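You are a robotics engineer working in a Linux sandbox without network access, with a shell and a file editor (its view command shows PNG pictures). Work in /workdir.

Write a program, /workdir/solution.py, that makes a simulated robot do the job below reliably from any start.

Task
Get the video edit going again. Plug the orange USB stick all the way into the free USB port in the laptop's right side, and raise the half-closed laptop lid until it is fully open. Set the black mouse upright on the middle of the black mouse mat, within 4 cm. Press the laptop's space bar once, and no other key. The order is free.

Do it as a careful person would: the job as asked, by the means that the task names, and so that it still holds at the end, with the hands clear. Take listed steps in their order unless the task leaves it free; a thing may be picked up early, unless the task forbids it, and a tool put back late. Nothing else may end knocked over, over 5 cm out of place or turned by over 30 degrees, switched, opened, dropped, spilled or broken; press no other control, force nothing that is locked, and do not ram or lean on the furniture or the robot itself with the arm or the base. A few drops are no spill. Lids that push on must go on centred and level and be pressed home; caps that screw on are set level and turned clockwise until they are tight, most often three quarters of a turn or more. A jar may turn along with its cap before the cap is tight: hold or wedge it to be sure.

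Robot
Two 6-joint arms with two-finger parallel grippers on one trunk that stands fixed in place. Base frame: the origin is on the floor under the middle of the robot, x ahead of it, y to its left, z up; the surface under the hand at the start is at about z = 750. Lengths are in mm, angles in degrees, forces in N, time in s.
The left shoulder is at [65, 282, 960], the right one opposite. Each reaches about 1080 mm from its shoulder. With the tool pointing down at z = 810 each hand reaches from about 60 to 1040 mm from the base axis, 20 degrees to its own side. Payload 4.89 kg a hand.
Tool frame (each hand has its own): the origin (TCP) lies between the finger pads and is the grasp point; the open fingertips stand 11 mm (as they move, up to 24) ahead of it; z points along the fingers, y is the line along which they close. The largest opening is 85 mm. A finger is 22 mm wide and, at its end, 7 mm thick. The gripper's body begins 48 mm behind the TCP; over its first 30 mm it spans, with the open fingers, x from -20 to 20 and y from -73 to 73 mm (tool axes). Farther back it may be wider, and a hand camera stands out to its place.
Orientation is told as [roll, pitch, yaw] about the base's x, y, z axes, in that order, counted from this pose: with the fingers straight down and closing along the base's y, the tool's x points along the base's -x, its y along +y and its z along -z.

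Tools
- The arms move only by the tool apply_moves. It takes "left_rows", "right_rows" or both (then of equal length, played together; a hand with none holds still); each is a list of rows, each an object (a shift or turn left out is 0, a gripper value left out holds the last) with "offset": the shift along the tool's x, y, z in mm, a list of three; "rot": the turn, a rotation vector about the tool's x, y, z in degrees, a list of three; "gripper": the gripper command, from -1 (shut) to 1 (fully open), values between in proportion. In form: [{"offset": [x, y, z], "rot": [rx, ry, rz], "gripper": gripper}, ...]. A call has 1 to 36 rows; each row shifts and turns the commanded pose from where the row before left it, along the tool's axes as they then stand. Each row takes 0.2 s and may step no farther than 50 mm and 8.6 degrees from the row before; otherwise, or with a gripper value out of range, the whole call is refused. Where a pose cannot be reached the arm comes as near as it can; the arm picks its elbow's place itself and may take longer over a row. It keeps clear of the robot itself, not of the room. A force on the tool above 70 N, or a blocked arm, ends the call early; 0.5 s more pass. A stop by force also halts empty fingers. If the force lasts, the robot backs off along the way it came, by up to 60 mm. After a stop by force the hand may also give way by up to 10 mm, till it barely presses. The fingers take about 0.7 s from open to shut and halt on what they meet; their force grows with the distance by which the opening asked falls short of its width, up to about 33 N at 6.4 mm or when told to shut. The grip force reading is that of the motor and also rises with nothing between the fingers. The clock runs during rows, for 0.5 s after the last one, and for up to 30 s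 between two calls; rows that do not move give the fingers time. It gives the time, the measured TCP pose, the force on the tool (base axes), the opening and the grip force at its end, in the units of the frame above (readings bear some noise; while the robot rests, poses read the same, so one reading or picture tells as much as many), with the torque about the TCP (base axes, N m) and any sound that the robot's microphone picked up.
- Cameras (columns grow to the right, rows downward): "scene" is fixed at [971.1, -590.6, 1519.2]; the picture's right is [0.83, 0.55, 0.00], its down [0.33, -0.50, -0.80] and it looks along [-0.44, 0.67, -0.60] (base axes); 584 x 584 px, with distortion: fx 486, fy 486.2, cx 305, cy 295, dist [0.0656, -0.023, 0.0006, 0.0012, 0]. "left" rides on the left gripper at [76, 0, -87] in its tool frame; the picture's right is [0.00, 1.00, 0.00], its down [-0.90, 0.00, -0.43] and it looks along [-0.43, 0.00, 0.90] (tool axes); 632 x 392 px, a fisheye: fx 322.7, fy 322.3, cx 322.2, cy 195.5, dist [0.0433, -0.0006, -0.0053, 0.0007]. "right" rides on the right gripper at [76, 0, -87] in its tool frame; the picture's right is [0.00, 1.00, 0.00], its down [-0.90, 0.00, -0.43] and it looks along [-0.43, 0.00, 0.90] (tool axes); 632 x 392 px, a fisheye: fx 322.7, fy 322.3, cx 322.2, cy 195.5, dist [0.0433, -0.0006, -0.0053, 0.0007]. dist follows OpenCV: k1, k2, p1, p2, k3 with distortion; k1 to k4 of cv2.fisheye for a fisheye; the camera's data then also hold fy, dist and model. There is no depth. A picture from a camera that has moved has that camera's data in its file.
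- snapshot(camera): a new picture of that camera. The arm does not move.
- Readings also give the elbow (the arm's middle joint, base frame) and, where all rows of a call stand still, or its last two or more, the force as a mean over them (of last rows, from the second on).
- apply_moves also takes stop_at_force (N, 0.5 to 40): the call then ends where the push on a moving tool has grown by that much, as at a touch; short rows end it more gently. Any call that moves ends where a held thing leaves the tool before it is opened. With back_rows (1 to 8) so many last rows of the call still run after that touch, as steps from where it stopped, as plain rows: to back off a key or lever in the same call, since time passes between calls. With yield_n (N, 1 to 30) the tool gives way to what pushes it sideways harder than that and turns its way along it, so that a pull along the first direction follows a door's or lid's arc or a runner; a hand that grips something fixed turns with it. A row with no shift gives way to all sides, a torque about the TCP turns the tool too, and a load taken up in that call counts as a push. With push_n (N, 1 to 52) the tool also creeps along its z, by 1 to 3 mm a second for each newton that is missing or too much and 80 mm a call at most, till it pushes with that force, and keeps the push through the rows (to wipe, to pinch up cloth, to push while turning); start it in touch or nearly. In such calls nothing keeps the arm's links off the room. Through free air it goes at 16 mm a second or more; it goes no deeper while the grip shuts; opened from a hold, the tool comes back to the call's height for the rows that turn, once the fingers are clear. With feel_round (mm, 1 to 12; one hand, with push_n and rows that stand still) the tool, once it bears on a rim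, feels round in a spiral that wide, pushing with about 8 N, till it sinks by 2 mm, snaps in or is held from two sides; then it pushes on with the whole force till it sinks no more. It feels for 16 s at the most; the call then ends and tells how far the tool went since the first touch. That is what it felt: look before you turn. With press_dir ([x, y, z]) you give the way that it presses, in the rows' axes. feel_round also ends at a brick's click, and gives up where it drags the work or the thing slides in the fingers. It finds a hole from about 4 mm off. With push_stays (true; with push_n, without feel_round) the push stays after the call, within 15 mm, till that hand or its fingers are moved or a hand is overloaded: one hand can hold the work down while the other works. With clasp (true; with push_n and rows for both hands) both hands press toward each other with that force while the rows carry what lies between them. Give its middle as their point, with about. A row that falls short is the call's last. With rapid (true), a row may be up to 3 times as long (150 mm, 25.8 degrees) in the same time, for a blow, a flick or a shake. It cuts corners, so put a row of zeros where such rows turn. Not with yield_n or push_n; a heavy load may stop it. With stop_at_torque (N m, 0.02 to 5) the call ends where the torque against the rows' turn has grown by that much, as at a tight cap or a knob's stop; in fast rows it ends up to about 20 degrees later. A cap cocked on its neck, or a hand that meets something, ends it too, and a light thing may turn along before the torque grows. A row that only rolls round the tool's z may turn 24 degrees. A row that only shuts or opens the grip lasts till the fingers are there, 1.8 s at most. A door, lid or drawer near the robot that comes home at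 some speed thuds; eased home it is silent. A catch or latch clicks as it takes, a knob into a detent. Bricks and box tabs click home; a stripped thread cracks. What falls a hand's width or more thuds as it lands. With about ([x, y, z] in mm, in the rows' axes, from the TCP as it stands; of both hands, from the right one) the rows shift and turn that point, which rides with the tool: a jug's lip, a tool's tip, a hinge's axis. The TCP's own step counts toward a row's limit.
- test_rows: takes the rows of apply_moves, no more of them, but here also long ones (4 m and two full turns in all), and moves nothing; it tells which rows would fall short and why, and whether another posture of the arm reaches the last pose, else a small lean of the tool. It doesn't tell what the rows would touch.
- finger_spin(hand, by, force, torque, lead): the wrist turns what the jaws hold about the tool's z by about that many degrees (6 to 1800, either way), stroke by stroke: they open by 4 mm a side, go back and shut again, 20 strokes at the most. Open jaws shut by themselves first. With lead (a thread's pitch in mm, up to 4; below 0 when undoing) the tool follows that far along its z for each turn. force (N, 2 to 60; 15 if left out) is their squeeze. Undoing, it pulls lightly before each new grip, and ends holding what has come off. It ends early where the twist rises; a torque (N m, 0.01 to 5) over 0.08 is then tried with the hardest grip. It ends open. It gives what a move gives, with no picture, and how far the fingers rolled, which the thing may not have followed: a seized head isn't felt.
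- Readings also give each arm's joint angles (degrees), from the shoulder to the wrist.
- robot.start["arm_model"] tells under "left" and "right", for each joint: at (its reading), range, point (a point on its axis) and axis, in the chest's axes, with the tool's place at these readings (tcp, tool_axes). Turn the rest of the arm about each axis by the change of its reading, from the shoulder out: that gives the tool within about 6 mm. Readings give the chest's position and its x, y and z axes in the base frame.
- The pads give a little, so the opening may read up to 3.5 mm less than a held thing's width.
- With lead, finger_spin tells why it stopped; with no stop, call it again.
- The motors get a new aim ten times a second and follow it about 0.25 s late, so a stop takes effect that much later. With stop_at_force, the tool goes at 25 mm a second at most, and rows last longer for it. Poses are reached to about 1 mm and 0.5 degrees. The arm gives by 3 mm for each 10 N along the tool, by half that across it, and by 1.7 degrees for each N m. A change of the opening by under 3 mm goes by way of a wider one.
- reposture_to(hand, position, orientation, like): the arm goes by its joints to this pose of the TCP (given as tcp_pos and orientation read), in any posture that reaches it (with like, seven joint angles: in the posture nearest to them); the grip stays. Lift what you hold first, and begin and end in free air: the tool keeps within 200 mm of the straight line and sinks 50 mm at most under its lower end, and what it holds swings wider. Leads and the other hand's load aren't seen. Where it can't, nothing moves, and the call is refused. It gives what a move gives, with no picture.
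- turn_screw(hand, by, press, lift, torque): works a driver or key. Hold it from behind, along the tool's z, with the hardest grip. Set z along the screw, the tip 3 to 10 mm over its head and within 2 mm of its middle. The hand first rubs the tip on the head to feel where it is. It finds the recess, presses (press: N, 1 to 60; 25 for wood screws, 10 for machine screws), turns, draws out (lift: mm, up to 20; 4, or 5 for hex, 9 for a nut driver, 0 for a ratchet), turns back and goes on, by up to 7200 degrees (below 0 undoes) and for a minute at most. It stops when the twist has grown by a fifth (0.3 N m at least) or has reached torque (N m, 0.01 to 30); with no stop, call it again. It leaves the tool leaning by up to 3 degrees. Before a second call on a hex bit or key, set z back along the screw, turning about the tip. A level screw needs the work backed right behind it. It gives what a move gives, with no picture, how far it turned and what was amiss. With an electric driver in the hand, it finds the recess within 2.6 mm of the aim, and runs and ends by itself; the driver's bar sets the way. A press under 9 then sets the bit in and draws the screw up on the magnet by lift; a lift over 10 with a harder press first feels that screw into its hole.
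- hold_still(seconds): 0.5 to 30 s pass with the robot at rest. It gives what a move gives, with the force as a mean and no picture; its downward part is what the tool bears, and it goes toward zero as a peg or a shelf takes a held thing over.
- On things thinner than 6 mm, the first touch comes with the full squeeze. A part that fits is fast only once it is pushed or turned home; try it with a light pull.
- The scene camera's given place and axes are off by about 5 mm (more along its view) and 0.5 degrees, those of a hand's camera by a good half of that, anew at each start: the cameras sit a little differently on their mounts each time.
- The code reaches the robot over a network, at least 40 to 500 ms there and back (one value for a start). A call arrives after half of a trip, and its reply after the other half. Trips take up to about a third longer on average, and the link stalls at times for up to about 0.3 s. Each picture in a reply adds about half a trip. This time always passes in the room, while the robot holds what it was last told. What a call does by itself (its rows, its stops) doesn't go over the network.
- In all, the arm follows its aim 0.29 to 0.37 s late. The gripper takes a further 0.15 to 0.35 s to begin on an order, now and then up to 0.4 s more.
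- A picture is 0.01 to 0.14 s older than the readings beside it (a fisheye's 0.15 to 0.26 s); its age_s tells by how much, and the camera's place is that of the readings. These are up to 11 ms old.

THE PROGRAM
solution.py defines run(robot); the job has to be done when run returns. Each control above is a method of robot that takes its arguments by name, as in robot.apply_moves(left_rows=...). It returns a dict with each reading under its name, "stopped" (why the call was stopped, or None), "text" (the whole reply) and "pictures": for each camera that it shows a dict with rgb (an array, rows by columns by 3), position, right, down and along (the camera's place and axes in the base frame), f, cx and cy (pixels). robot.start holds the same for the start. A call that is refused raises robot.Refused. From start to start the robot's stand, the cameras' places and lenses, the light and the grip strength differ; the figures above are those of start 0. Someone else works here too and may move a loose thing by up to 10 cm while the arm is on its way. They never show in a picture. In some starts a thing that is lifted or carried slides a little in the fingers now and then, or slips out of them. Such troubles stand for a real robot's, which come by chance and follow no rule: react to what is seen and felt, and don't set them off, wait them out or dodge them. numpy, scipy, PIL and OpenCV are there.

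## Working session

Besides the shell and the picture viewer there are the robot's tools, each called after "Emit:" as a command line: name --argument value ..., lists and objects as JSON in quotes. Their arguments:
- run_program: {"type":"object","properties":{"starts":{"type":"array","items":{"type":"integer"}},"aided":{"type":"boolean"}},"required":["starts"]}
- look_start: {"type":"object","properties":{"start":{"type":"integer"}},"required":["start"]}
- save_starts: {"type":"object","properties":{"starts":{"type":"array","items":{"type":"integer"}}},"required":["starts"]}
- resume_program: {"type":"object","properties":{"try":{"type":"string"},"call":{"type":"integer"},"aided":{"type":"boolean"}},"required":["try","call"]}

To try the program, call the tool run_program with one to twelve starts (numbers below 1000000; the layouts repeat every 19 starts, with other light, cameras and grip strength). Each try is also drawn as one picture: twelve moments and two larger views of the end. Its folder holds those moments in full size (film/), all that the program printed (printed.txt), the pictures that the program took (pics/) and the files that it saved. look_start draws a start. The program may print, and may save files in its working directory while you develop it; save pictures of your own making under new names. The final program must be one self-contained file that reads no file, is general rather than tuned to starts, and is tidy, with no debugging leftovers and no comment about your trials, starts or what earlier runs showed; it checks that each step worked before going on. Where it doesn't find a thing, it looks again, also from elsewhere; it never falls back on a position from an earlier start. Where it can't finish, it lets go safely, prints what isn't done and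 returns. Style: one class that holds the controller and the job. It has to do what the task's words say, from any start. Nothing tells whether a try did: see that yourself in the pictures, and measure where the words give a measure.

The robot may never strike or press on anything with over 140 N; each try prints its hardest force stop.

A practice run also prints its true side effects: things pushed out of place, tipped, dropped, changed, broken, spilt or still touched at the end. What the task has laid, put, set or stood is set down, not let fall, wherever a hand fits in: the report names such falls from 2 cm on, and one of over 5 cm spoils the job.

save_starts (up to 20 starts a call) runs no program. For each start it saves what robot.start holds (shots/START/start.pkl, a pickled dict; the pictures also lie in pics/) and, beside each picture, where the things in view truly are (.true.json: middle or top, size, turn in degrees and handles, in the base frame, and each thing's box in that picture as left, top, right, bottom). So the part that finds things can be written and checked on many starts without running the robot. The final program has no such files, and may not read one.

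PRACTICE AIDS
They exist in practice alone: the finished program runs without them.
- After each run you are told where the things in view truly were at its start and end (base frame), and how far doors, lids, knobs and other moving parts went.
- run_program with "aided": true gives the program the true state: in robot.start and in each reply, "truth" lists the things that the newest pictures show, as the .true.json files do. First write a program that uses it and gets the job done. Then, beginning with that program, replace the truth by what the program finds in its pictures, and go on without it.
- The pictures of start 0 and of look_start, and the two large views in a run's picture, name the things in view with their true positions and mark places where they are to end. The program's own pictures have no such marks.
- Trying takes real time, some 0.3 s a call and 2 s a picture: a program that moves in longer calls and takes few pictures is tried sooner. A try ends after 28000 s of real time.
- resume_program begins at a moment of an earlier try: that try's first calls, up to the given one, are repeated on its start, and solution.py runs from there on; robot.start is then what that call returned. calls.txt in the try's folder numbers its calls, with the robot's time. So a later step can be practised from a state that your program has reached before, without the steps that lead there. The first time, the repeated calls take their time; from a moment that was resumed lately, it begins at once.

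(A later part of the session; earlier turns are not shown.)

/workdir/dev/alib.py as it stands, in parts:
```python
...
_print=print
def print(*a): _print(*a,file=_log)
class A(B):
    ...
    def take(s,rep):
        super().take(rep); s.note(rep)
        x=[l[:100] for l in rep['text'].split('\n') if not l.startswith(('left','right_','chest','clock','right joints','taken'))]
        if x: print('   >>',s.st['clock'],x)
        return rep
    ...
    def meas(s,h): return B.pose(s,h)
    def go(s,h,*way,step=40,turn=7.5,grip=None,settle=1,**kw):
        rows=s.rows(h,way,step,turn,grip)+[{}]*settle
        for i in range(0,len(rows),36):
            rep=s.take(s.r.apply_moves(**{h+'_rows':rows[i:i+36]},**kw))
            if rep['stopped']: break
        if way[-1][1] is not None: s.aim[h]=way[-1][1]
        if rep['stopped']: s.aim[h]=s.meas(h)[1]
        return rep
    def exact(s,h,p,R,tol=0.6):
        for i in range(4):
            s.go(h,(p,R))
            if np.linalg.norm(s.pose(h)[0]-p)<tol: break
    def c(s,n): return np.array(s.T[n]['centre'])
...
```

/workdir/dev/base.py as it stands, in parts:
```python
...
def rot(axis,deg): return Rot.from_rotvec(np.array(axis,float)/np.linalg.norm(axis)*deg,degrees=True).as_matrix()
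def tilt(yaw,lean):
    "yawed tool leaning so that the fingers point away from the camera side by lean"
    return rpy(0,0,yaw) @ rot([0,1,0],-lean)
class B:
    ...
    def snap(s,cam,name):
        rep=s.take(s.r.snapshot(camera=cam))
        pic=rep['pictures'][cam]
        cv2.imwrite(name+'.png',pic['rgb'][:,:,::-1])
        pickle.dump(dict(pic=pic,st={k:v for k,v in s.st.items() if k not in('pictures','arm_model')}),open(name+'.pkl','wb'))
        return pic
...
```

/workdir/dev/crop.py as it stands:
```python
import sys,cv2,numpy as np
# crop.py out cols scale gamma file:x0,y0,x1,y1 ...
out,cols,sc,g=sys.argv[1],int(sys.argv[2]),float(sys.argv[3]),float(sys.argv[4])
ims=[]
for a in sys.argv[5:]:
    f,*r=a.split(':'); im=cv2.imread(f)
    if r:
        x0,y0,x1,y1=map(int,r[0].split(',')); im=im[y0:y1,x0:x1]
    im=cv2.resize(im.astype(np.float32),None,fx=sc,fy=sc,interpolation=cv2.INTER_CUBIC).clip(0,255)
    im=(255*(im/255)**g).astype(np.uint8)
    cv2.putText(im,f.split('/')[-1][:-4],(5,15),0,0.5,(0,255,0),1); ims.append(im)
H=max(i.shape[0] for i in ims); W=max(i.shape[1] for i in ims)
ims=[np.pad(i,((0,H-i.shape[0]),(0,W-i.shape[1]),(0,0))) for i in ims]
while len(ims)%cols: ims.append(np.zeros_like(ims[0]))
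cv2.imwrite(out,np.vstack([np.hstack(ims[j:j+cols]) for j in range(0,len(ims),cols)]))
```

Emit:
resume_program --try "runs/010_start10" --call 16 --aided true

```text
start 10: the program crashed; ended at 575 s after 417 calls; force stops 0; side effects: none; picture: runs/011_start10/film.png
truly, at the start (base frame, mm): usb stick middle [537.0, -100.0, 754.0], turned 90.0 degrees; laptop lid middle [777.0, 200.0, 850.0], turned to 30.0 degrees (shut 0.0, open 108.0); computer mouse middle [435.0, -250.0, 761.0], turned -90.0 degrees; mouse mat top [701.0, -149.0, 753.0], turned -99.0 degrees; main mouse button middle [465.0, -236.0, 775.0], slid to -0.0 (shut 0.0, open 1.0); scroll wheel middle [467.0, -250.0, 775.0], turned to -0.0 degrees (shut 0.0, open 360.0); menu mouse button middle [465.0, -265.0, 774.0], slid to -0.0 (shut 0.0, open 1.0); mouse battery cover middle [411.0, -250.0, 775.0], turned -90.0 degrees; flask lid middle [550.0, -520.0, 922.0], turned -90.0 degrees; monitor screen middle [863.0, -381.0, 970.0], turned to -0.1 degrees (shut 0.0, open 20.0)
truly, at the end (base frame, mm): usb stick middle [537.0, -100.0, 754.0], turned 90.0 degrees; laptop lid middle [942.0, 200.0, 893.0], turned to 135.0 degrees (shut 0.0, open 108.0); computer mouse middle [435.0, -250.0, 761.0], turned -90.0 degrees; mouse mat top [701.0, -149.0, 753.0], turned -99.0 degrees; space bar middle [759.0, 207.0, 788.0], slid to -0.0 (shut 0.0, open 1.0); letter b key middle [778.0, 214.0, 792.0], slid to -0.0 (shut 0.0, open 1.0); letter n key middle [778.0, 195.0, 792.0], slid to -0.0 (shut 0.0, open 1.0); letter v key middle [778.0, 232.0, 792.0], slid to -0.0 (shut 0.0, open 1.0); laptop middle [766.0, 200.0, 781.0], turned -90.0 degrees; letter m key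 middle [778.0, 177.0, 792.0], slid to -0.0 (shut 0.0, open 1.0); letter h key middle [796.0, 205.0, 796.0], slid to -0.0 (shut 0.0, open 1.0); letter g key middle [796.0, 223.0, 796.0], slid to -0.0 (shut 0.0, open 1.0); letter j key middle [796.0, 186.0, 796.0], slid to -0.0 (shut 0.0, open 1.0); letter c key middle [778.0, 251.0, 792.0], slid to -0.0 (shut 0.0, open 1.0); letter f key middle [796.0, 242.0, 796.0], slid to -0.0 (shut 0.0, open 1.0); comma key middle [778.0, 158.0, 792.0], slid to -0.0 (shut 0.0, open 1.0)
truly, parts that move: laptop lid turns from 0 (shut) to 108 (open) degrees: 30 at the start, 30 to 135 on the way, 135 at the end; main mouse button slides from 0 (shut) to 1 (open) mm: -0 at the start, -0 to -0 on the way, -0 at the end; scroll wheel turns from 0 (shut) to 360 (open) degrees: -0 at the start, -0 to -0 on the way, -0 at the end; menu mouse button slides from 0 (shut) to 1 (open) mm: -0 at the start, -0 to -0 on the way, -0 at the end; monitor screen turns from 0 (shut) to 20 (open) degrees: -0.1 at the start, -0.1 to -0.1 on the way, -0.1 at the end; touchpad slides from 0 (shut) to 1 (open) mm: -0 at the start, -0 to -0 on the way, -0 at the end; space bar slides from 0 (shut) to 1 (open) mm: -0 at the start, -0 to -0 on the way, -0 at the end; letter b key slides from 0 (shut) to 1 (open) mm: -0 at the start, -0 to -0 on the way, -0 at the end
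40 pos50 1/0(-0) 2/0(-1) 1/0(0) 1/0(-0) 1/0(1) 1/0(0) 1/0(0) 1/0(-0) 1/0(-1) 1/0(0)
40 pos50_nohold 1/0(1) 1/0(0) 1/0(-0) 1/0(-0) 1/0(-0) 1/0(0) 1/0(-1) 2/0(0) 0/0(0) 1/0(-0)
40 pos25 2/0(-0) 1/0(0) 1/0(-0) 1/0(0) 1/0(-1) 1/0(-0) 1/0(-0) 1/0(-0) 1/0(0) 1/0(1)
40 f25 1/0(1) 1/0(1) 1/0(1) 1/0(0) 2/0(0) 1/0(1) 1/0(1) 1/0(-0) 1/0(0) 1/0(1)
40 f10 1/0(-0) 1/0(0) 1/0(1) 1/0(1) 1/0(-1) 1/0(0) 1/0(0) 1/0(-0) 2/0(1) 1/0(1)
40 f10_stay 1/0(1) 2/0(1) 2/0(1) 1/0(-0) 1/0(-0) 1/0(1) 1/0(0) 1/0(1) 2/0(0) 2/0(0)
40 down_only 1/0(3) 2/0(5) 3/0(7) 1/0(5) 1/0(5) 1/0(5) 1/0(4) 3/0(7) 3/0(5) 1/0(6)
Traceback (most recent call last):
  File "solution.py", line 100, in run
    b.go('left',(key+n*20-tip,R),grip=-1,settle=2); b.exact('left',key+n*6-tip,R)
                                                    ~~~~~~~^^^^^^^^^^^^^^^^^^^^^^
  File "solution.py", line 75, in exact
    s.go(h,(p,R))
    ~~~~^^^^^^^^^
  File "solution.py", line 68, in go
    rep=s.take(s.r.apply_moves(**{h+'_rows':rows[i:i+36]},**kw))
               ~~~~~~~~~~~~~~~^^^^^^^^^^^^^^^^^^^^^^^^^^^^^^^^^
Refused: row 1 steps farther than a row can; nothing moved
```

```bash
cd /workdir; cat > dev/k2.py <<'E'
def run(robot):
    b=A(robot)
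    n=np.array([-np.sin(np.radians(12)),0,np.cos(np.radians(12))])
    key=np.array([758.7,207,789.0])
    R=tilt(0,40); tip=R@np.array([11,0,24.]); d=R.T@n
    def mv(x): return {'offset':list(d*x)}
    b.go('left',(key+n*20-tip,R),grip=-1,settle=2); b.exact('left',key+n*2-tip,R)
    for sgn in (-1,1):
      for i in range(16):
        r=b.take(robot.apply_moves(left_rows=[mv(0.4*sgn),{},{}])); c=r['text'].count('click'); F=np.array(r['left_force'])
        p,Q=b.meas('left'); r=b.take(robot.snapshot(camera='left'))
        _print('%.1f c%d F%.1f'%(np.dot(p+Q@[11,0,24]-key,n),c,F@n),[(t['name'],t['now']) for t in r['truth'] if abs(t.get('now',0))>0.04 and 'lid' not in t['name'] and 'monitor' not in t['name']])
    b.go('left',(key+n*20-tip,R))
    _print([t for t in r['truth'] if t['name']=='space bar'])
E
cat dev/base.py dev/alib.py dev/k2.py > solution.py; tail -5 runs/011_start10/log.txt
```

```text
   >> 533.3 ['a touch in row 17; it went on from row 21', 'heard: click']
   >> 541.5 ['a touch in row 16; it went on from row 21', 'heard: click']
   >> 551.2 ['a touch in row 17; it went on from row 21', 'heard: click']
   >> 560.7 ['a touch in row 16; it went on from row 21', 'heard: click']
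   >> 572.1 ['a touch in row 14; it went on from row 21', 'heard: click']
```

Emit:
resume_program --try "runs/010_start10" --call 16 --aided true

```text
start 10: the program ran to its end; ended at 86 s after 70 calls; force stops 0; side effects: none; picture: runs/012_start10/film.png
truly, at the start (base frame, mm): usb stick middle [537.0, -100.0, 754.0], turned 90.0 degrees; laptop lid middle [777.0, 200.0, 850.0], turned to 30.0 degrees (shut 0.0, open 108.0); computer mouse middle [435.0, -250.0, 761.0], turned -90.0 degrees; mouse mat top [701.0, -149.0, 753.0], turned -99.0 degrees; main mouse button middle [465.0, -236.0, 775.0], slid to -0.0 (shut 0.0, open 1.0); scroll wheel middle [467.0, -250.0, 775.0], turned to -0.0 degrees (shut 0.0, open 360.0); menu mouse button middle [465.0, -265.0, 774.0], slid to -0.0 (shut 0.0, open 1.0); mouse battery cover middle [411.0, -250.0, 775.0], turned -90.0 degrees; flask lid middle [550.0, -520.0, 922.0], turned -90.0 degrees; monitor screen middle [863.0, -381.0, 970.0], turned to -0.1 degrees (shut 0.0, open 20.0)
truly, at the end (base frame, mm): usb stick middle [537.0, -100.0, 754.0], turned 90.0 degrees; laptop lid middle [941.0, 200.0, 893.0], turned to 135.0 degrees (shut 0.0, open 108.0); computer mouse middle [435.0, -250.0, 761.0], turned -90.0 degrees; mouse mat top [701.0, -149.0, 753.0], turned -99.0 degrees; space bar middle [758.0, 207.0, 788.0], slid to -0.0 (shut 0.0, open 1.0); letter b key middle [777.0, 214.0, 792.0], slid to -0.0 (shut 0.0, open 1.0); letter n key middle [777.0, 195.0, 792.0], slid to -0.0 (shut 0.0, open 1.0); laptop middle [765.0, 200.0, 781.0], turned -90.0 degrees; letter v key middle [777.0, 233.0, 792.0], slid to -0.0 (shut 0.0, open 1.0); letter m key middle [777.0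, 177.0, 792.0], slid to -0.0 (shut 0.0, open 1.0); letter h key middle [796.0, 205.0, 796.0], slid to -0.0 (shut 0.0, open 1.0); letter g key middle [796.0, 223.0, 796.0], slid to -0.0 (shut 0.0, open 1.0); letter j key middle [796.0, 186.0, 796.0], slid to -0.0 (shut 0.0, open 1.0); letter c key middle [777.0, 251.0, 792.0], slid to -0.0 (shut 0.0, open 1.0); letter f key middle [796.0, 242.0, 796.0], slid to -0.0 (shut 0.0, open 1.0); comma key middle [777.0, 158.0, 792.0], slid to -0.0 (shut 0.0, open 1.0)
truly, parts that move: laptop lid turns from 0 (shut) to 108 (open) degrees: 30 at the start, 30 to 135 on the way, 135 at the end; main mouse button slides from 0 (shut) to 1 (open) mm: -0 at the start, -0 to -0 on the way, -0 at the end; scroll wheel turns from 0 (shut) to 360 (open) degrees: -0 at the start, -0 to -0 on the way, -0 at the end; menu mouse button slides from 0 (shut) to 1 (open) mm: -0 at the start, -0 to -0 on the way, -0 at the end; monitor screen turns from 0 (shut) to 20 (open) degrees: -0.1 at the start, -0.1 to -0.1 on the way, -0.1 at the end; space bar slides from 0 (shut) to 1 (open) mm: -0 at the start, -0 to 1.3 on the way, -0 at the end; letter b key slides from 0 (shut) to 1 (open) mm: -0 at the start, -0 to -0 on the way, -0 at the end; letter n key slides from 0 (shut) to 1 (open) mm: -0 at the start, -0 to -0 on the way, -0 at the end
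1.5 c0 F0.3 []
0.8 c0 F1.3 []
0.8 c0 F0.3 []
0.8 c0 F-0.0 []
-0.0 c0 F0.2 [('space bar', 0.3)]
-0.1 c0 F-0.4 [('space bar', 0.3)]
-0.7 c2 F0.4 [('space bar', 1.0)]
-1.2 c0 F1.7 [('space bar', 1.3)]
-1.2 c0 F2.4 [('space bar', 1.3)]
-1.1 c0 F3.5 [('space bar', 1.3)]
-1.4 c0 F4.2 [('space bar', 1.3)]
-1.4 c0 F4.8 [('space bar', 1.3)]
-1.5 c0 F5.2 [('space bar', 1.3)]
-1.5 c0 F6.4 [('space bar', 1.3)]
-1.5 c0 F7.0 [('space bar', 1.3)]
-1.6 c0 F8.8 [('space bar', 1.3)]
-1.6 c0 F8.0 [('space bar', 1.3)]
-1.6 c0 F7.4 [('space bar', 1.3)]
-1.5 c0 F5.6 [('space bar', 1.3)]
-1.5 c0 F4.4 [('space bar', 1.3)]
-1.5 c0 F5.8 [('space bar', 1.3)]
-1.4 c0 F2.9 [('space bar', 1.3)]
-1.4 c0 F3.2 [('space bar', 1.3)]
-1.3 c0 F1.1 [('space bar', 1.3)]
-1.2 c0 F1.7 [('space bar', 1.2)]
-1.2 c0 F1.0 [('space bar', 1.2)]
0.1 c0 F0.9 [('space bar', 0.1)]
0.1 c0 F1.0 []
0.7 c0 F-0.4 []
0.7 c0 F-0.4 []
1.7 c0 F0.6 []
1.7 c0 F-1.1 []
[{'name': 'space bar', 'centre': [758.0, 207.0, 788.0], 'handles': [[758.0, 207.0, 789.0]], 'moves': 'slides', 'axis': [0.2, 0.0, -0.98], 'now': -0.0, 'shut_open': [0.0, 1.0]}]
```

```bash
cd /workdir; cat > dev/k3.py <<'E'
def run(robot):
    b=A(robot)
    n=np.array([-np.sin(np.radians(12)),0,np.cos(np.radians(12))])
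    key=np.array([758.7,207,789.0]); TL=rot([0,1,0],-12)
    def screen(tag):
        b.go('left',(key+n*80,tilt(0,40)),([840,200,1000],tilt(0,65)),grip=1); b.snap('left',tag); b.snap('right',tag+'r'); b.go('left',(key+n*80,tilt(0,40)),grip=-1,settle=3)
    screen('s0')
    first=True
    for cname,R,t in (('edge28',tilt(0,40),[11,0,24.]),('flat90',TL@tilt(90,0),[0,0,24.]),('edge8',tilt(0,20),[11,0,24.]),('roll10',TL@rot([0,1,0],-10)@tilt(90,0),[0,-7,24.])):
      tip=R@np.array(t); d=R.T@n
      def mv(x): return {'offset':list(d*x)}
      S={'fast':(12,lambda:robot.apply_moves(left_rows=[mv(-18),{},mv(40)])),
       'pos50':(6,lambda:robot.apply_moves(left_rows=[mv(-10),{},mv(20)])),
       'f3':(3,lambda:robot.apply_moves(left_rows=[mv(-0.6)]*16+[mv(20)],stop_at_force=3,back_rows=1))}
      b.go('left',(key+n*60-tip,R))
      for name,(h,f) in S.items():
        out=[]
        for i in range(12):
            b.exact('left',key+n*h-tip,R,1.0)
            r=b.take(f()); out.append(str(r['text'].count('click')))
            if first and i<2: screen('s%d'%(i+1)); b.go('left',(key+n*30-tip,R))
        first=False
        _print(cname,name,' '.join(out))
E
cat dev/base.py dev/alib.py dev/k3.py > solution.py
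```

```text
(no output)
```

Emit:
resume_program --try "runs/010_start10" --call 16

```text
start 10: the program ran to its end; ended at 581 s after 353 calls; force stops 18, the hardest at 70 N; side effects: key b was pressed out of turn; picture: runs/013_start10/film.png
truly, at the start (base frame, mm): usb stick middle [537.0, -100.0, 754.0], turned 90.0 degrees; laptop lid middle [777.0, 200.0, 850.0], turned to 30.0 degrees (shut 0.0, open 108.0); computer mouse middle [435.0, -250.0, 761.0], turned -90.0 degrees; mouse mat top [701.0, -149.0, 753.0], turned -99.0 degrees; main mouse button middle [465.0, -236.0, 775.0], slid to -0.0 (shut 0.0, open 1.0); scroll wheel middle [467.0, -250.0, 775.0], turned to -0.0 degrees (shut 0.0, open 360.0); menu mouse button middle [465.0, -265.0, 774.0], slid to -0.0 (shut 0.0, open 1.0); mouse battery cover middle [411.0, -250.0, 775.0], turned -90.0 degrees; flask lid middle [550.0, -520.0, 922.0], turned -90.0 degrees; monitor screen middle [863.0, -381.0, 970.0], turned to -0.1 degrees (shut 0.0, open 20.0)
truly, at the end (base frame, mm): usb stick middle [537.0, -100.0, 754.0], turned 90.0 degrees; laptop lid middle [946.0, 200.0, 893.0], turned to 135.0 degrees (shut 0.0, open 108.0); computer mouse middle [435.0, -250.0, 761.0], turned -90.0 degrees; mouse mat top [701.0, -149.0, 753.0], turned -99.0 degrees; space bar middle [763.0, 207.0, 788.0], slid to -0.0 (shut 0.0, open 1.0); laptop middle [771.0, 200.0, 781.0], turned -90.0 degrees; letter b key middle [782.0, 214.0, 792.0], slid to -0.0 (shut 0.0, open 1.0); letter n key middle [782.0, 195.0, 792.0], slid to -0.0 (shut 0.0, open 1.0); letter v key middle [782.0, 232.0, 792.0], slid to -0.0 (shut 0.0, open 1.0); touchpad middle [704.0, 200.0, 776.0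], slid to -0.0 (shut 0.0, open 1.0); letter m key middle [782.0, 176.0, 792.0], slid to -0.0 (shut 0.0, open 1.0); letter h key middle [801.0, 204.0, 796.0], slid to -0.0 (shut 0.0, open 1.0); letter c key middle [782.0, 251.0, 792.0], slid to -0.0 (shut 0.0, open 1.0); letter g key middle [801.0, 223.0, 796.0], slid to -0.0 (shut 0.0, open 1.0); letter j key middle [801.0, 186.0, 796.0], slid to -0.0 (shut 0.0, open 1.0); comma key middle [782.0, 158.0, 792.0], slid to -0.0 (shut 0.0, open 1.0)
truly, parts that move: laptop lid turns from 0 (shut) to 108 (open) degrees: 30 at the start, 30 to 135 on the way, 135 at the end; main mouse button slides from 0 (shut) to 1 (open) mm: -0 at the start, -0 to -0 on the way, -0 at the end; scroll wheel turns from 0 (shut) to 360 (open) degrees: -0 at the start, -0 to -0 on the way, -0 at the end; menu mouse button slides from 0 (shut) to 1 (open) mm: -0 at the start, -0 to -0 on the way, -0 at the end; monitor screen turns from 0 (shut) to 20 (open) degrees: -0.1 at the start, -0.1 to -0.1 on the way, -0.1 at the end; space bar slides from 0 (shut) to 1 (open) mm: -0 at the start, -0 to 1.3 on the way, -0 at the end; letter b key slides from 0 (shut) to 1 (open) mm: -0 at the start, -0 to 1.1 on the way, -0 at the end; letter n key slides from 0 (shut) to 1 (open) mm: -0 at the start, -0 to -0 on the way, -0 at the end
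edge28 fast 1 2 2 2 1 1 3 2 1 1 3 3
edge28 pos50 1 1 1 1 1 2 2 2 2 2 2 2
edge28 f3 1 2 1 1 1 1 1 1 1 3 1 1
flat90 fast 4 1 4 1 1 4 1 4 1 2 2 1
flat90 pos50 3 1 3 1 2 2 2 1 1 3 1 1
flat90 f3 1 1 1 1 3 1 1 1 1 1 1 1
edge8 fast 2 1 2 1 2 1 2 1 2 2 1 1
edge8 pos50 1 1 1 2 1 1 1 4 1 2 1 1
edge8 f3 2 1 1 2 2 1 1 1 3 2 1 1
roll10 fast 0 0 0 0 0 0 0 0 0 0 0 0
roll10 pos50 0 0 0 0 0 0 0 0 0 0 0 0
roll10 f3 0 0 0 0 0 0 0 0 0 0 0 0
```

```bash
cd /workdir/runs/013_start10; python3 ../../dev/crop.py /tmp/v.png 3 1.0 0.8 s0.png s1.png s2.png; python3 - <<'E'
import cv2,numpy as np
a=[cv2.imread('s%dr.png'%i).astype(int) for i in range(3)]
print(np.abs(a[0]-a[1]).max(2).reshape(8,49,8,79).mean((1,3)).round(0))
E
grep -c . log.txt; grep -n "70\|above" log.txt | cut -c1-150 | head -8
```

```text
[[ 2.  2.  2.  2.  2.  2.  2.  2.]
 [ 2.  2.  2.  2.  2.  2.  2.  2.]
 [ 2.  2.  2.  2.  2.  2.  2.  3.]
 [ 2.  2.  2.  2.  2.  2.  3.  3.]
 [ 2.  2.  2.  2.  2.  2.  3.  3.]
 [ 8. 25.  2.  1.  2.  2.  2.  3.]
 [ 7.  8. 22.  4.  2.  2.  1.  3.]
 [ 2.  2. 19. 22.  3.  2.  2.  2.]]
330
7:   >> 66.7 ['heard: click, click, click', 'stops so far: 1, the hardest at 70 N', 'stopped in row 3 (left hand): the force on the tool passed its li
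8:   >> 67.8 ['stops so far: 1, the hardest at 70 N']
9:   >> 68.9 ['heard: click, click', 'stops so far: 2, the hardest at 70 N', 'stopped in row 3 (left hand): the force on the tool passed its limit at 
10:   >> 70.1 ['stops so far: 2, the hardest at 70 N']
11:   >> 71.4 ['heard: click', 'stops so far: 2, the hardest at 70 N']
12:   >> 72.5 ['stops so far: 2, the hardest at 70 N']
13:   >> 73.7 ['stops so far: 2, the hardest at 70 N']
14:   >> 75.2 ['heard: click', 'stops so far: 2, the hardest at 70 N']
```

View /tmp/v.png

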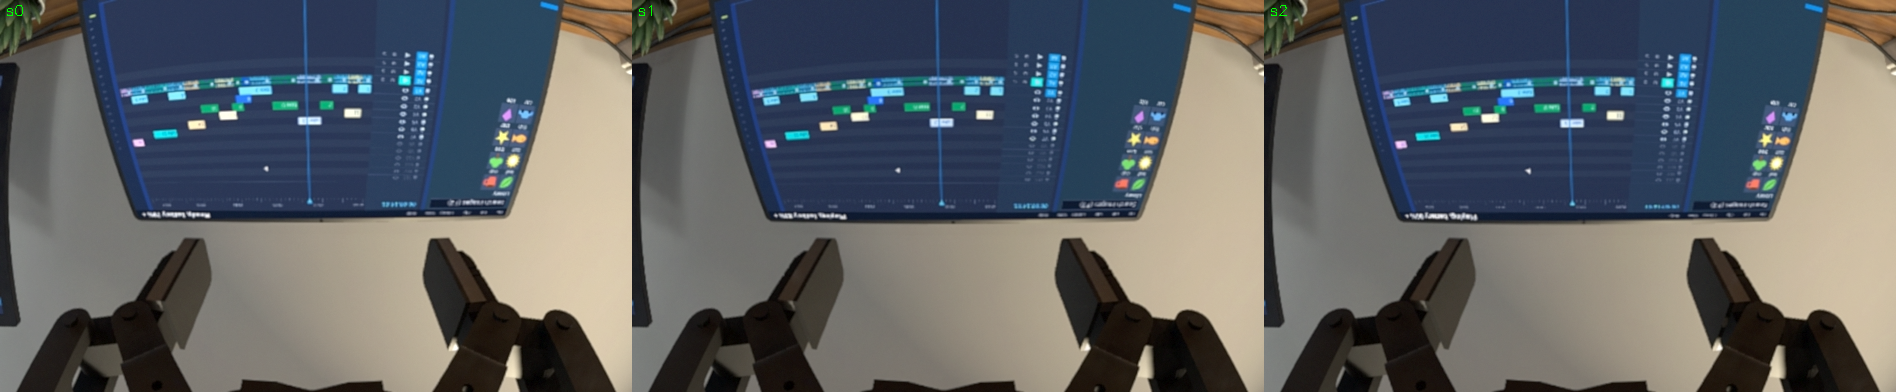

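```bash
cd /workdir; cat > dev/k4.py <<'E'
def run(robot):
    b=A(robot)
    n=np.array([-np.sin(np.radians(12)),0,np.cos(np.radians(12))])
    key=np.array([758.7,207,789.0]); TL=rot([0,1,0],-12)
    def screen(tag):
        b.go('left',(key+n*80,tilt(0,40)),([900,100,1040],tilt(0,65))); b.snap('left',tag); b.go('left',(key+n*80,tilt(0,40)))
    screen('s00')
    R=tilt(0,40); tip=R@np.array([11,0,24.]); d=R.T@n
    def mv(x): return {'offset':list(d*x)}
    out=[]
    for i in range(1,16):
        b.go('left',(key+n*20-tip,R));b.exact('left',key+n*6-tip,R,1.0)
        r=b.take(robot.apply_moves(left_rows=[mv(-10),{},{},mv(20)])); out.append(str(r['text'].count('click')))
        screen('s%02d'%i)
    _print(' '.join(out))
E
cat dev/base.py dev/alib.py dev/k4.py > solution.py
```

```text
(no output)
```

Emit:
resume_program --try "runs/010_start10" --call 16

```text
start 10: the program ran to its end; ended at 177 s after 99 calls; force stops 0; side effects: none; picture: runs/014_start10/film.png
truly, at the start (base frame, mm): usb stick middle [537.0, -100.0, 754.0], turned 90.0 degrees; laptop lid middle [777.0, 200.0, 850.0], turned to 30.0 degrees (shut 0.0, open 108.0); computer mouse middle [435.0, -250.0, 761.0], turned -90.0 degrees; mouse mat top [701.0, -149.0, 753.0], turned -99.0 degrees; main mouse button middle [465.0, -236.0, 775.0], slid to -0.0 (shut 0.0, open 1.0); scroll wheel middle [467.0, -250.0, 775.0], turned to -0.0 degrees (shut 0.0, open 360.0); menu mouse button middle [465.0, -265.0, 774.0], slid to -0.0 (shut 0.0, open 1.0); mouse battery cover middle [411.0, -250.0, 775.0], turned -90.0 degrees; flask lid middle [550.0, -520.0, 922.0], turned -90.0 degrees; monitor screen middle [863.0, -381.0, 970.0], turned to -0.1 degrees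 (shut 0.0, open 20.0)
truly, at the end (base frame, mm): usb stick middle [537.0, -100.0, 754.0], turned 90.0 degrees; laptop lid middle [941.0, 200.0, 893.0], turned to 135.0 degrees (shut 0.0, open 108.0); computer mouse middle [435.0, -250.0, 761.0], turned -90.0 degrees; mouse mat top [701.0, -149.0, 753.0], turned -99.0 degrees; space bar middle [759.0, 207.0, 788.0], slid to -0.0 (shut 0.0, open 1.0); letter b key middle [777.0, 214.0, 792.0], slid to -0.0 (shut 0.0, open 1.0); letter n key middle [777.0, 195.0, 792.0], slid to -0.0 (shut 0.0, open 1.0); letter v key middle [777.0, 232.0, 792.0], slid to -0.0 (shut 0.0, open 1.0); letter m key middle [777.0, 177.0, 792.0], slid to -0.0 (shut 0.0, open 1.0); laptop middle [766.0, 200.0, 781.0], turned -90.0 degrees; letter h key middle [796.0, 205.0, 796.0], slid to -0.0 (shut 0.0, open 1.0); letter g key middle [796.0, 223.0, 796.0], slid to -0.0 (shut 0.0, open 1.0); letter j key middle [796.0, 186.0, 796.0], slid to -0.0 (shut 0.0, open 1.0); letter c key middle [777.0, 251.0, 792.0], slid to -0.0 (shut 0.0, open 1.0); letter f key middle [796.0, 242.0, 796.0], slid to -0.0 (shut 0.0, open 1.0); comma key middle [777.0, 158.0, 792.0], slid to -0.0 (shut 0.0, open 1.0)
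truly, parts that move: laptop lid turns from 0 (shut) to 108 (open) degrees: 30 at the start, 30 to 135 on the way, 135 at the end; main mouse button slides from 0 (shut) to 1 (open) mm: -0 at the start, -0 to -0 on the way, -0 at the end; scroll wheel turns from 0 (shut) to 360 (open) degrees: -0 at the start, -0 to -0 on the way, -0 at the end; menu mouse button slides from 0 (shut) to 1 (open) mm: -0 at the start, -0 to -0 on the way, -0 at the end; monitor screen turns from 0 (shut) to 20 (open) degrees: -0.1 at the start, -0.1 to -0.1 on the way, -0.1 at the end; space bar slides from 0 (shut) to 1 (open) mm: -0 at the start, -0 to -0 on the way, -0 at the end; letter b key slides from 0 (shut) to 1 (open) mm: -0 at the start, -0 to -0 on the way, -0 at the end; letter n key slides from 0 (shut) to 1 (open) mm: -0 at the start, -0 to -0 on the way, -0 at the end
1 1 2 2 1 1 1 2 1 3 1 1 1 1 1
```

```bash
cd /workdir/runs/014_start10; python3 - <<'E'
import cv2,numpy as np
a=[cv2.imread('s%02d.png'%i)[::-1,::-1] for i in range(16)]
cv2.imwrite('/tmp/v0.png',a[0])
a=[x[150:250,230:470].copy() for x in a]
for i,x in enumerate(a): cv2.putText(x,str(i),(5,15),0,0.5,(0,255,0),1)
cv2.imwrite('/tmp/v.png',cv2.resize(np.vstack([np.hstack(a[i:i+4]) for i in range(0,16,4)]),None,fx=1.6,fy=1.6,interpolation=cv2.INTER_CUBIC))
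E
```

```text
(no output)
```

View /tmp/v.png

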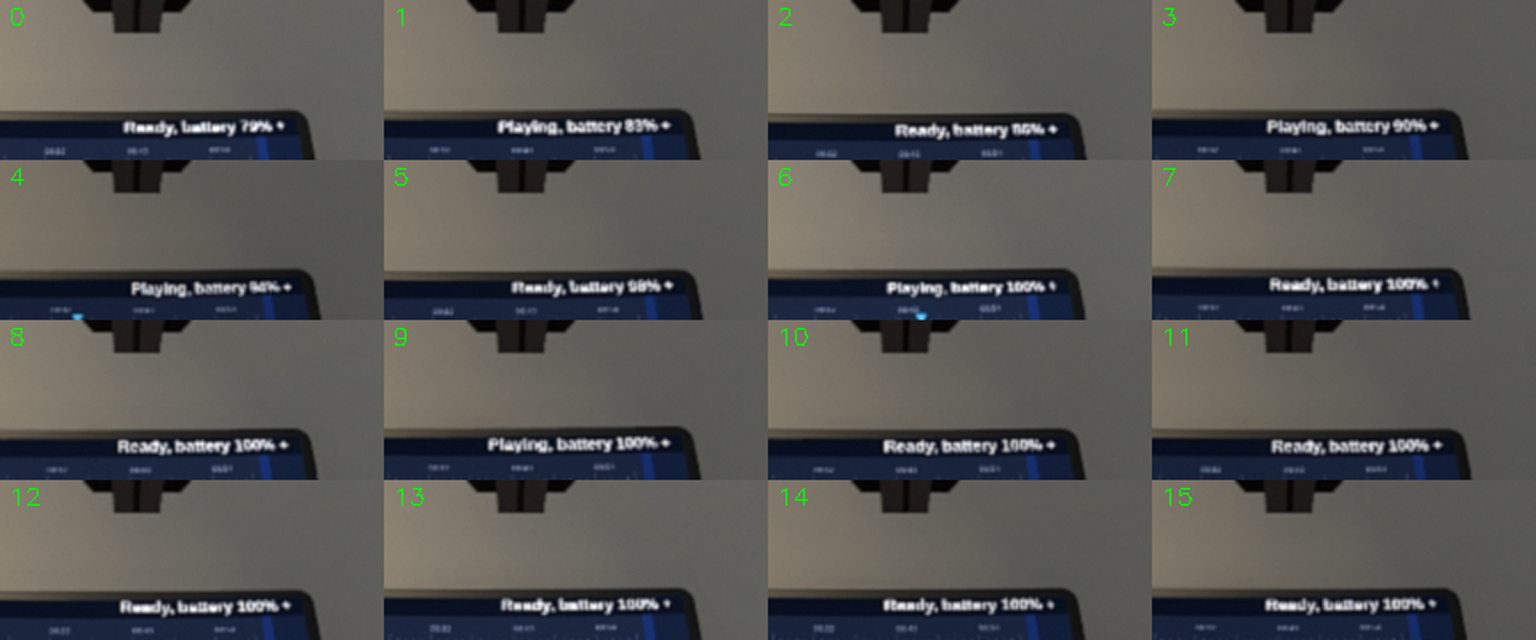

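```bash
cd /workdir
cat > dev/k5.py <<'E'
def run(robot):
    b=A(robot)
    n=np.array([-np.sin(np.radians(12)),0,np.cos(np.radians(12))])
    key=np.array([758.7,207,789.0]); TL=rot([0,1,0],-12)
    R=tilt(0,40); d=R.T@n
    def mv(x): return {'offset':list(d*x)}
    def g(w): return {'gripper':w/42.5-1}
    am=lambda rows,**k: b.take(robot.apply_moves(left_rows=rows,**k))
    S={'v10':(0,24,5,lambda:am([mv(-2)]*5+[mv(20)])),
       'v16':(0,24,5,lambda:am([mv(-3.3)]*3+[mv(20)])),
       'v25':(0,24,5,lambda:am([mv(-5)]*2+[mv(20)])),
       'pushn':(0,24,4,lambda:am([{}],push_n=6,press_dir=list(-d))),
       'open16':(66,17.5,5,lambda:am([mv(-3.3)]*3+[mv(20)])),
       'fingers':(80,13.1,2.5,lambda:am([g(45),mv(20)]))}
    for name,(w,t,h,f) in S.items():
        tip=R@np.array([11,0,t]); out=[]
        for i in range(25):
            b.go('left',(key+n*15-tip,R),grip=w/42.5-1,settle=3 if (i==0 or name=='fingers') else 0)
            b.exact('left',key+n*h-tip,R,0.8)
            r=f(); out.append(str(r['text'].count('click'))+('!' if r['stopped'] else ''))
        b.go('left',(key+n*30-tip,R)); b.snap('left',name)
        _print(name,' '.join(out),b.c('space bar'))
        key[0]=b.c('space bar')[0]-0.2
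E
cat dev/base.py dev/alib.py dev/k5.py > solution.py
```

```text
(no output)
```

Emit:
resume_program --try "runs/010_start10" --call 16 --aided true

```text
start 10: the program ran to its end; ended at 710 s after 547 calls; force stops 6, the hardest at 70 N; side effects: none; picture: runs/015_start10/film.png
truly, at the start (base frame, mm): usb stick middle [537.0, -100.0, 754.0], turned 90.0 degrees; laptop lid middle [777.0, 200.0, 850.0], turned to 30.0 degrees (shut 0.0, open 108.0); computer mouse middle [435.0, -250.0, 761.0], turned -90.0 degrees; mouse mat top [701.0, -149.0, 753.0], turned -99.0 degrees; main mouse button middle [465.0, -236.0, 775.0], slid to -0.0 (shut 0.0, open 1.0); scroll wheel middle [467.0, -250.0, 775.0], turned to -0.0 degrees (shut 0.0, open 360.0); menu mouse button middle [465.0, -265.0, 774.0], slid to -0.0 (shut 0.0, open 1.0); mouse battery cover middle [411.0, -250.0, 775.0], turned -90.0 degrees; flask lid middle [550.0, -520.0, 922.0], turned -90.0 degrees; monitor screen middle [863.0, -381.0, 970.0], turned to -0.1 degrees (shut 0.0, open 20.0)
truly, at the end (base frame, mm): usb stick middle [537.0, -100.0, 754.0], turned 90.0 degrees; laptop lid middle [945.0, 200.0, 893.0], turned to 135.0 degrees (shut 0.0, open 108.0); computer mouse middle [435.0, -250.0, 761.0], turned -90.0 degrees; mouse mat top [701.0, -149.0, 753.0], turned -99.0 degrees; space bar middle [762.0, 207.0, 788.0], slid to -0.0 (shut 0.0, open 1.0); letter b key middle [781.0, 214.0, 792.0], slid to -0.0 (shut 0.0, open 1.0); letter n key middle [781.0, 195.0, 792.0], slid to -0.0 (shut 0.0, open 1.0); laptop middle [769.0, 200.0, 781.0], turned -90.0 degrees; letter v key middle [781.0, 232.0, 792.0], slid to -0.0 (shut 0.0, open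 1.0); letter m key middle [781.0, 177.0, 792.0], slid to -0.0 (shut 0.0, open 1.0); letter h key middle [799.0, 205.0, 796.0], slid to -0.0 (shut 0.0, open 1.0); letter g key middle [799.0, 223.0, 796.0], slid to -0.0 (shut 0.0, open 1.0); letter j key middle [799.0, 186.0, 796.0], slid to -0.0 (shut 0.0, open 1.0); letter c key middle [781.0, 251.0, 792.0], slid to -0.0 (shut 0.0, open 1.0); letter f key middle [799.0, 242.0, 796.0], slid to -0.0 (shut 0.0, open 1.0); comma key middle [781.0, 158.0, 792.0], slid to -0.0 (shut 0.0, open 1.0)
truly, parts that move: laptop lid turns from 0 (shut) to 108 (open) degrees: 30 at the start, 30 to 135 on the way, 135 at the end; main mouse button slides from 0 (shut) to 1 (open) mm: -0 at the start, -0 to -0 on the way, -0 at the end; scroll wheel turns from 0 (shut) to 360 (open) degrees: -0 at the start, -0 to -0 on the way, -0 at the end; menu mouse button slides from 0 (shut) to 1 (open) mm: -0 at the start, -0 to -0 on the way, -0 at the end; monitor screen turns from 0 (shut) to 20 (open) degrees: -0.1 at the start, -0.1 to -0.1 on the way, -0.1 at the end; space bar slides from 0 (shut) to 1 (open) mm: -0 at the start, -0 to 1.3 on the way, -0 at the end; letter b key slides from 0 (shut) to 1 (open) mm: -0 at the start, -0 to -0 on the way, -0 at the end; letter n key slides from 0 (shut) to 1 (open) mm: -0 at the start, -0 to -0 on the way, -0 at the end
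v10 1 1 1 3 1 1 2 1 3 2 1 1 2 2 1 1 1 2 2 1 2 2 1 2 1 [758. 207. 788.]
v16 1 1 2 1 1 1 1 1 2 1 1 2 3 1 1 1 1 1 2 1 2 1 1 2 1 [759. 207. 788.]
v25 1 1 2 2 1 2 2 2 2 2 1 1 1 1 1 1 2 2 1 2 1 1 1 2 1 [759. 207. 788.]
pushn 0 0 0 0 0 0 0 0 0 0 0 0 0 0 0 0 0 0 0 0 0 0 0 0 0 [759. 207. 788.]
open16 1 1 2 1 1 2 1 2 1 1 1 1 1 1 1 1 2 1 1 2 1 1 1 1 1 [759. 207. 788.]
fingers 4 4 4! 4! 4 4 4 4 4! 4 4 4 4 4 4 4! 4! 4! 4! 4 4! 4 4! 4! 4 [762. 207. 788.]
```

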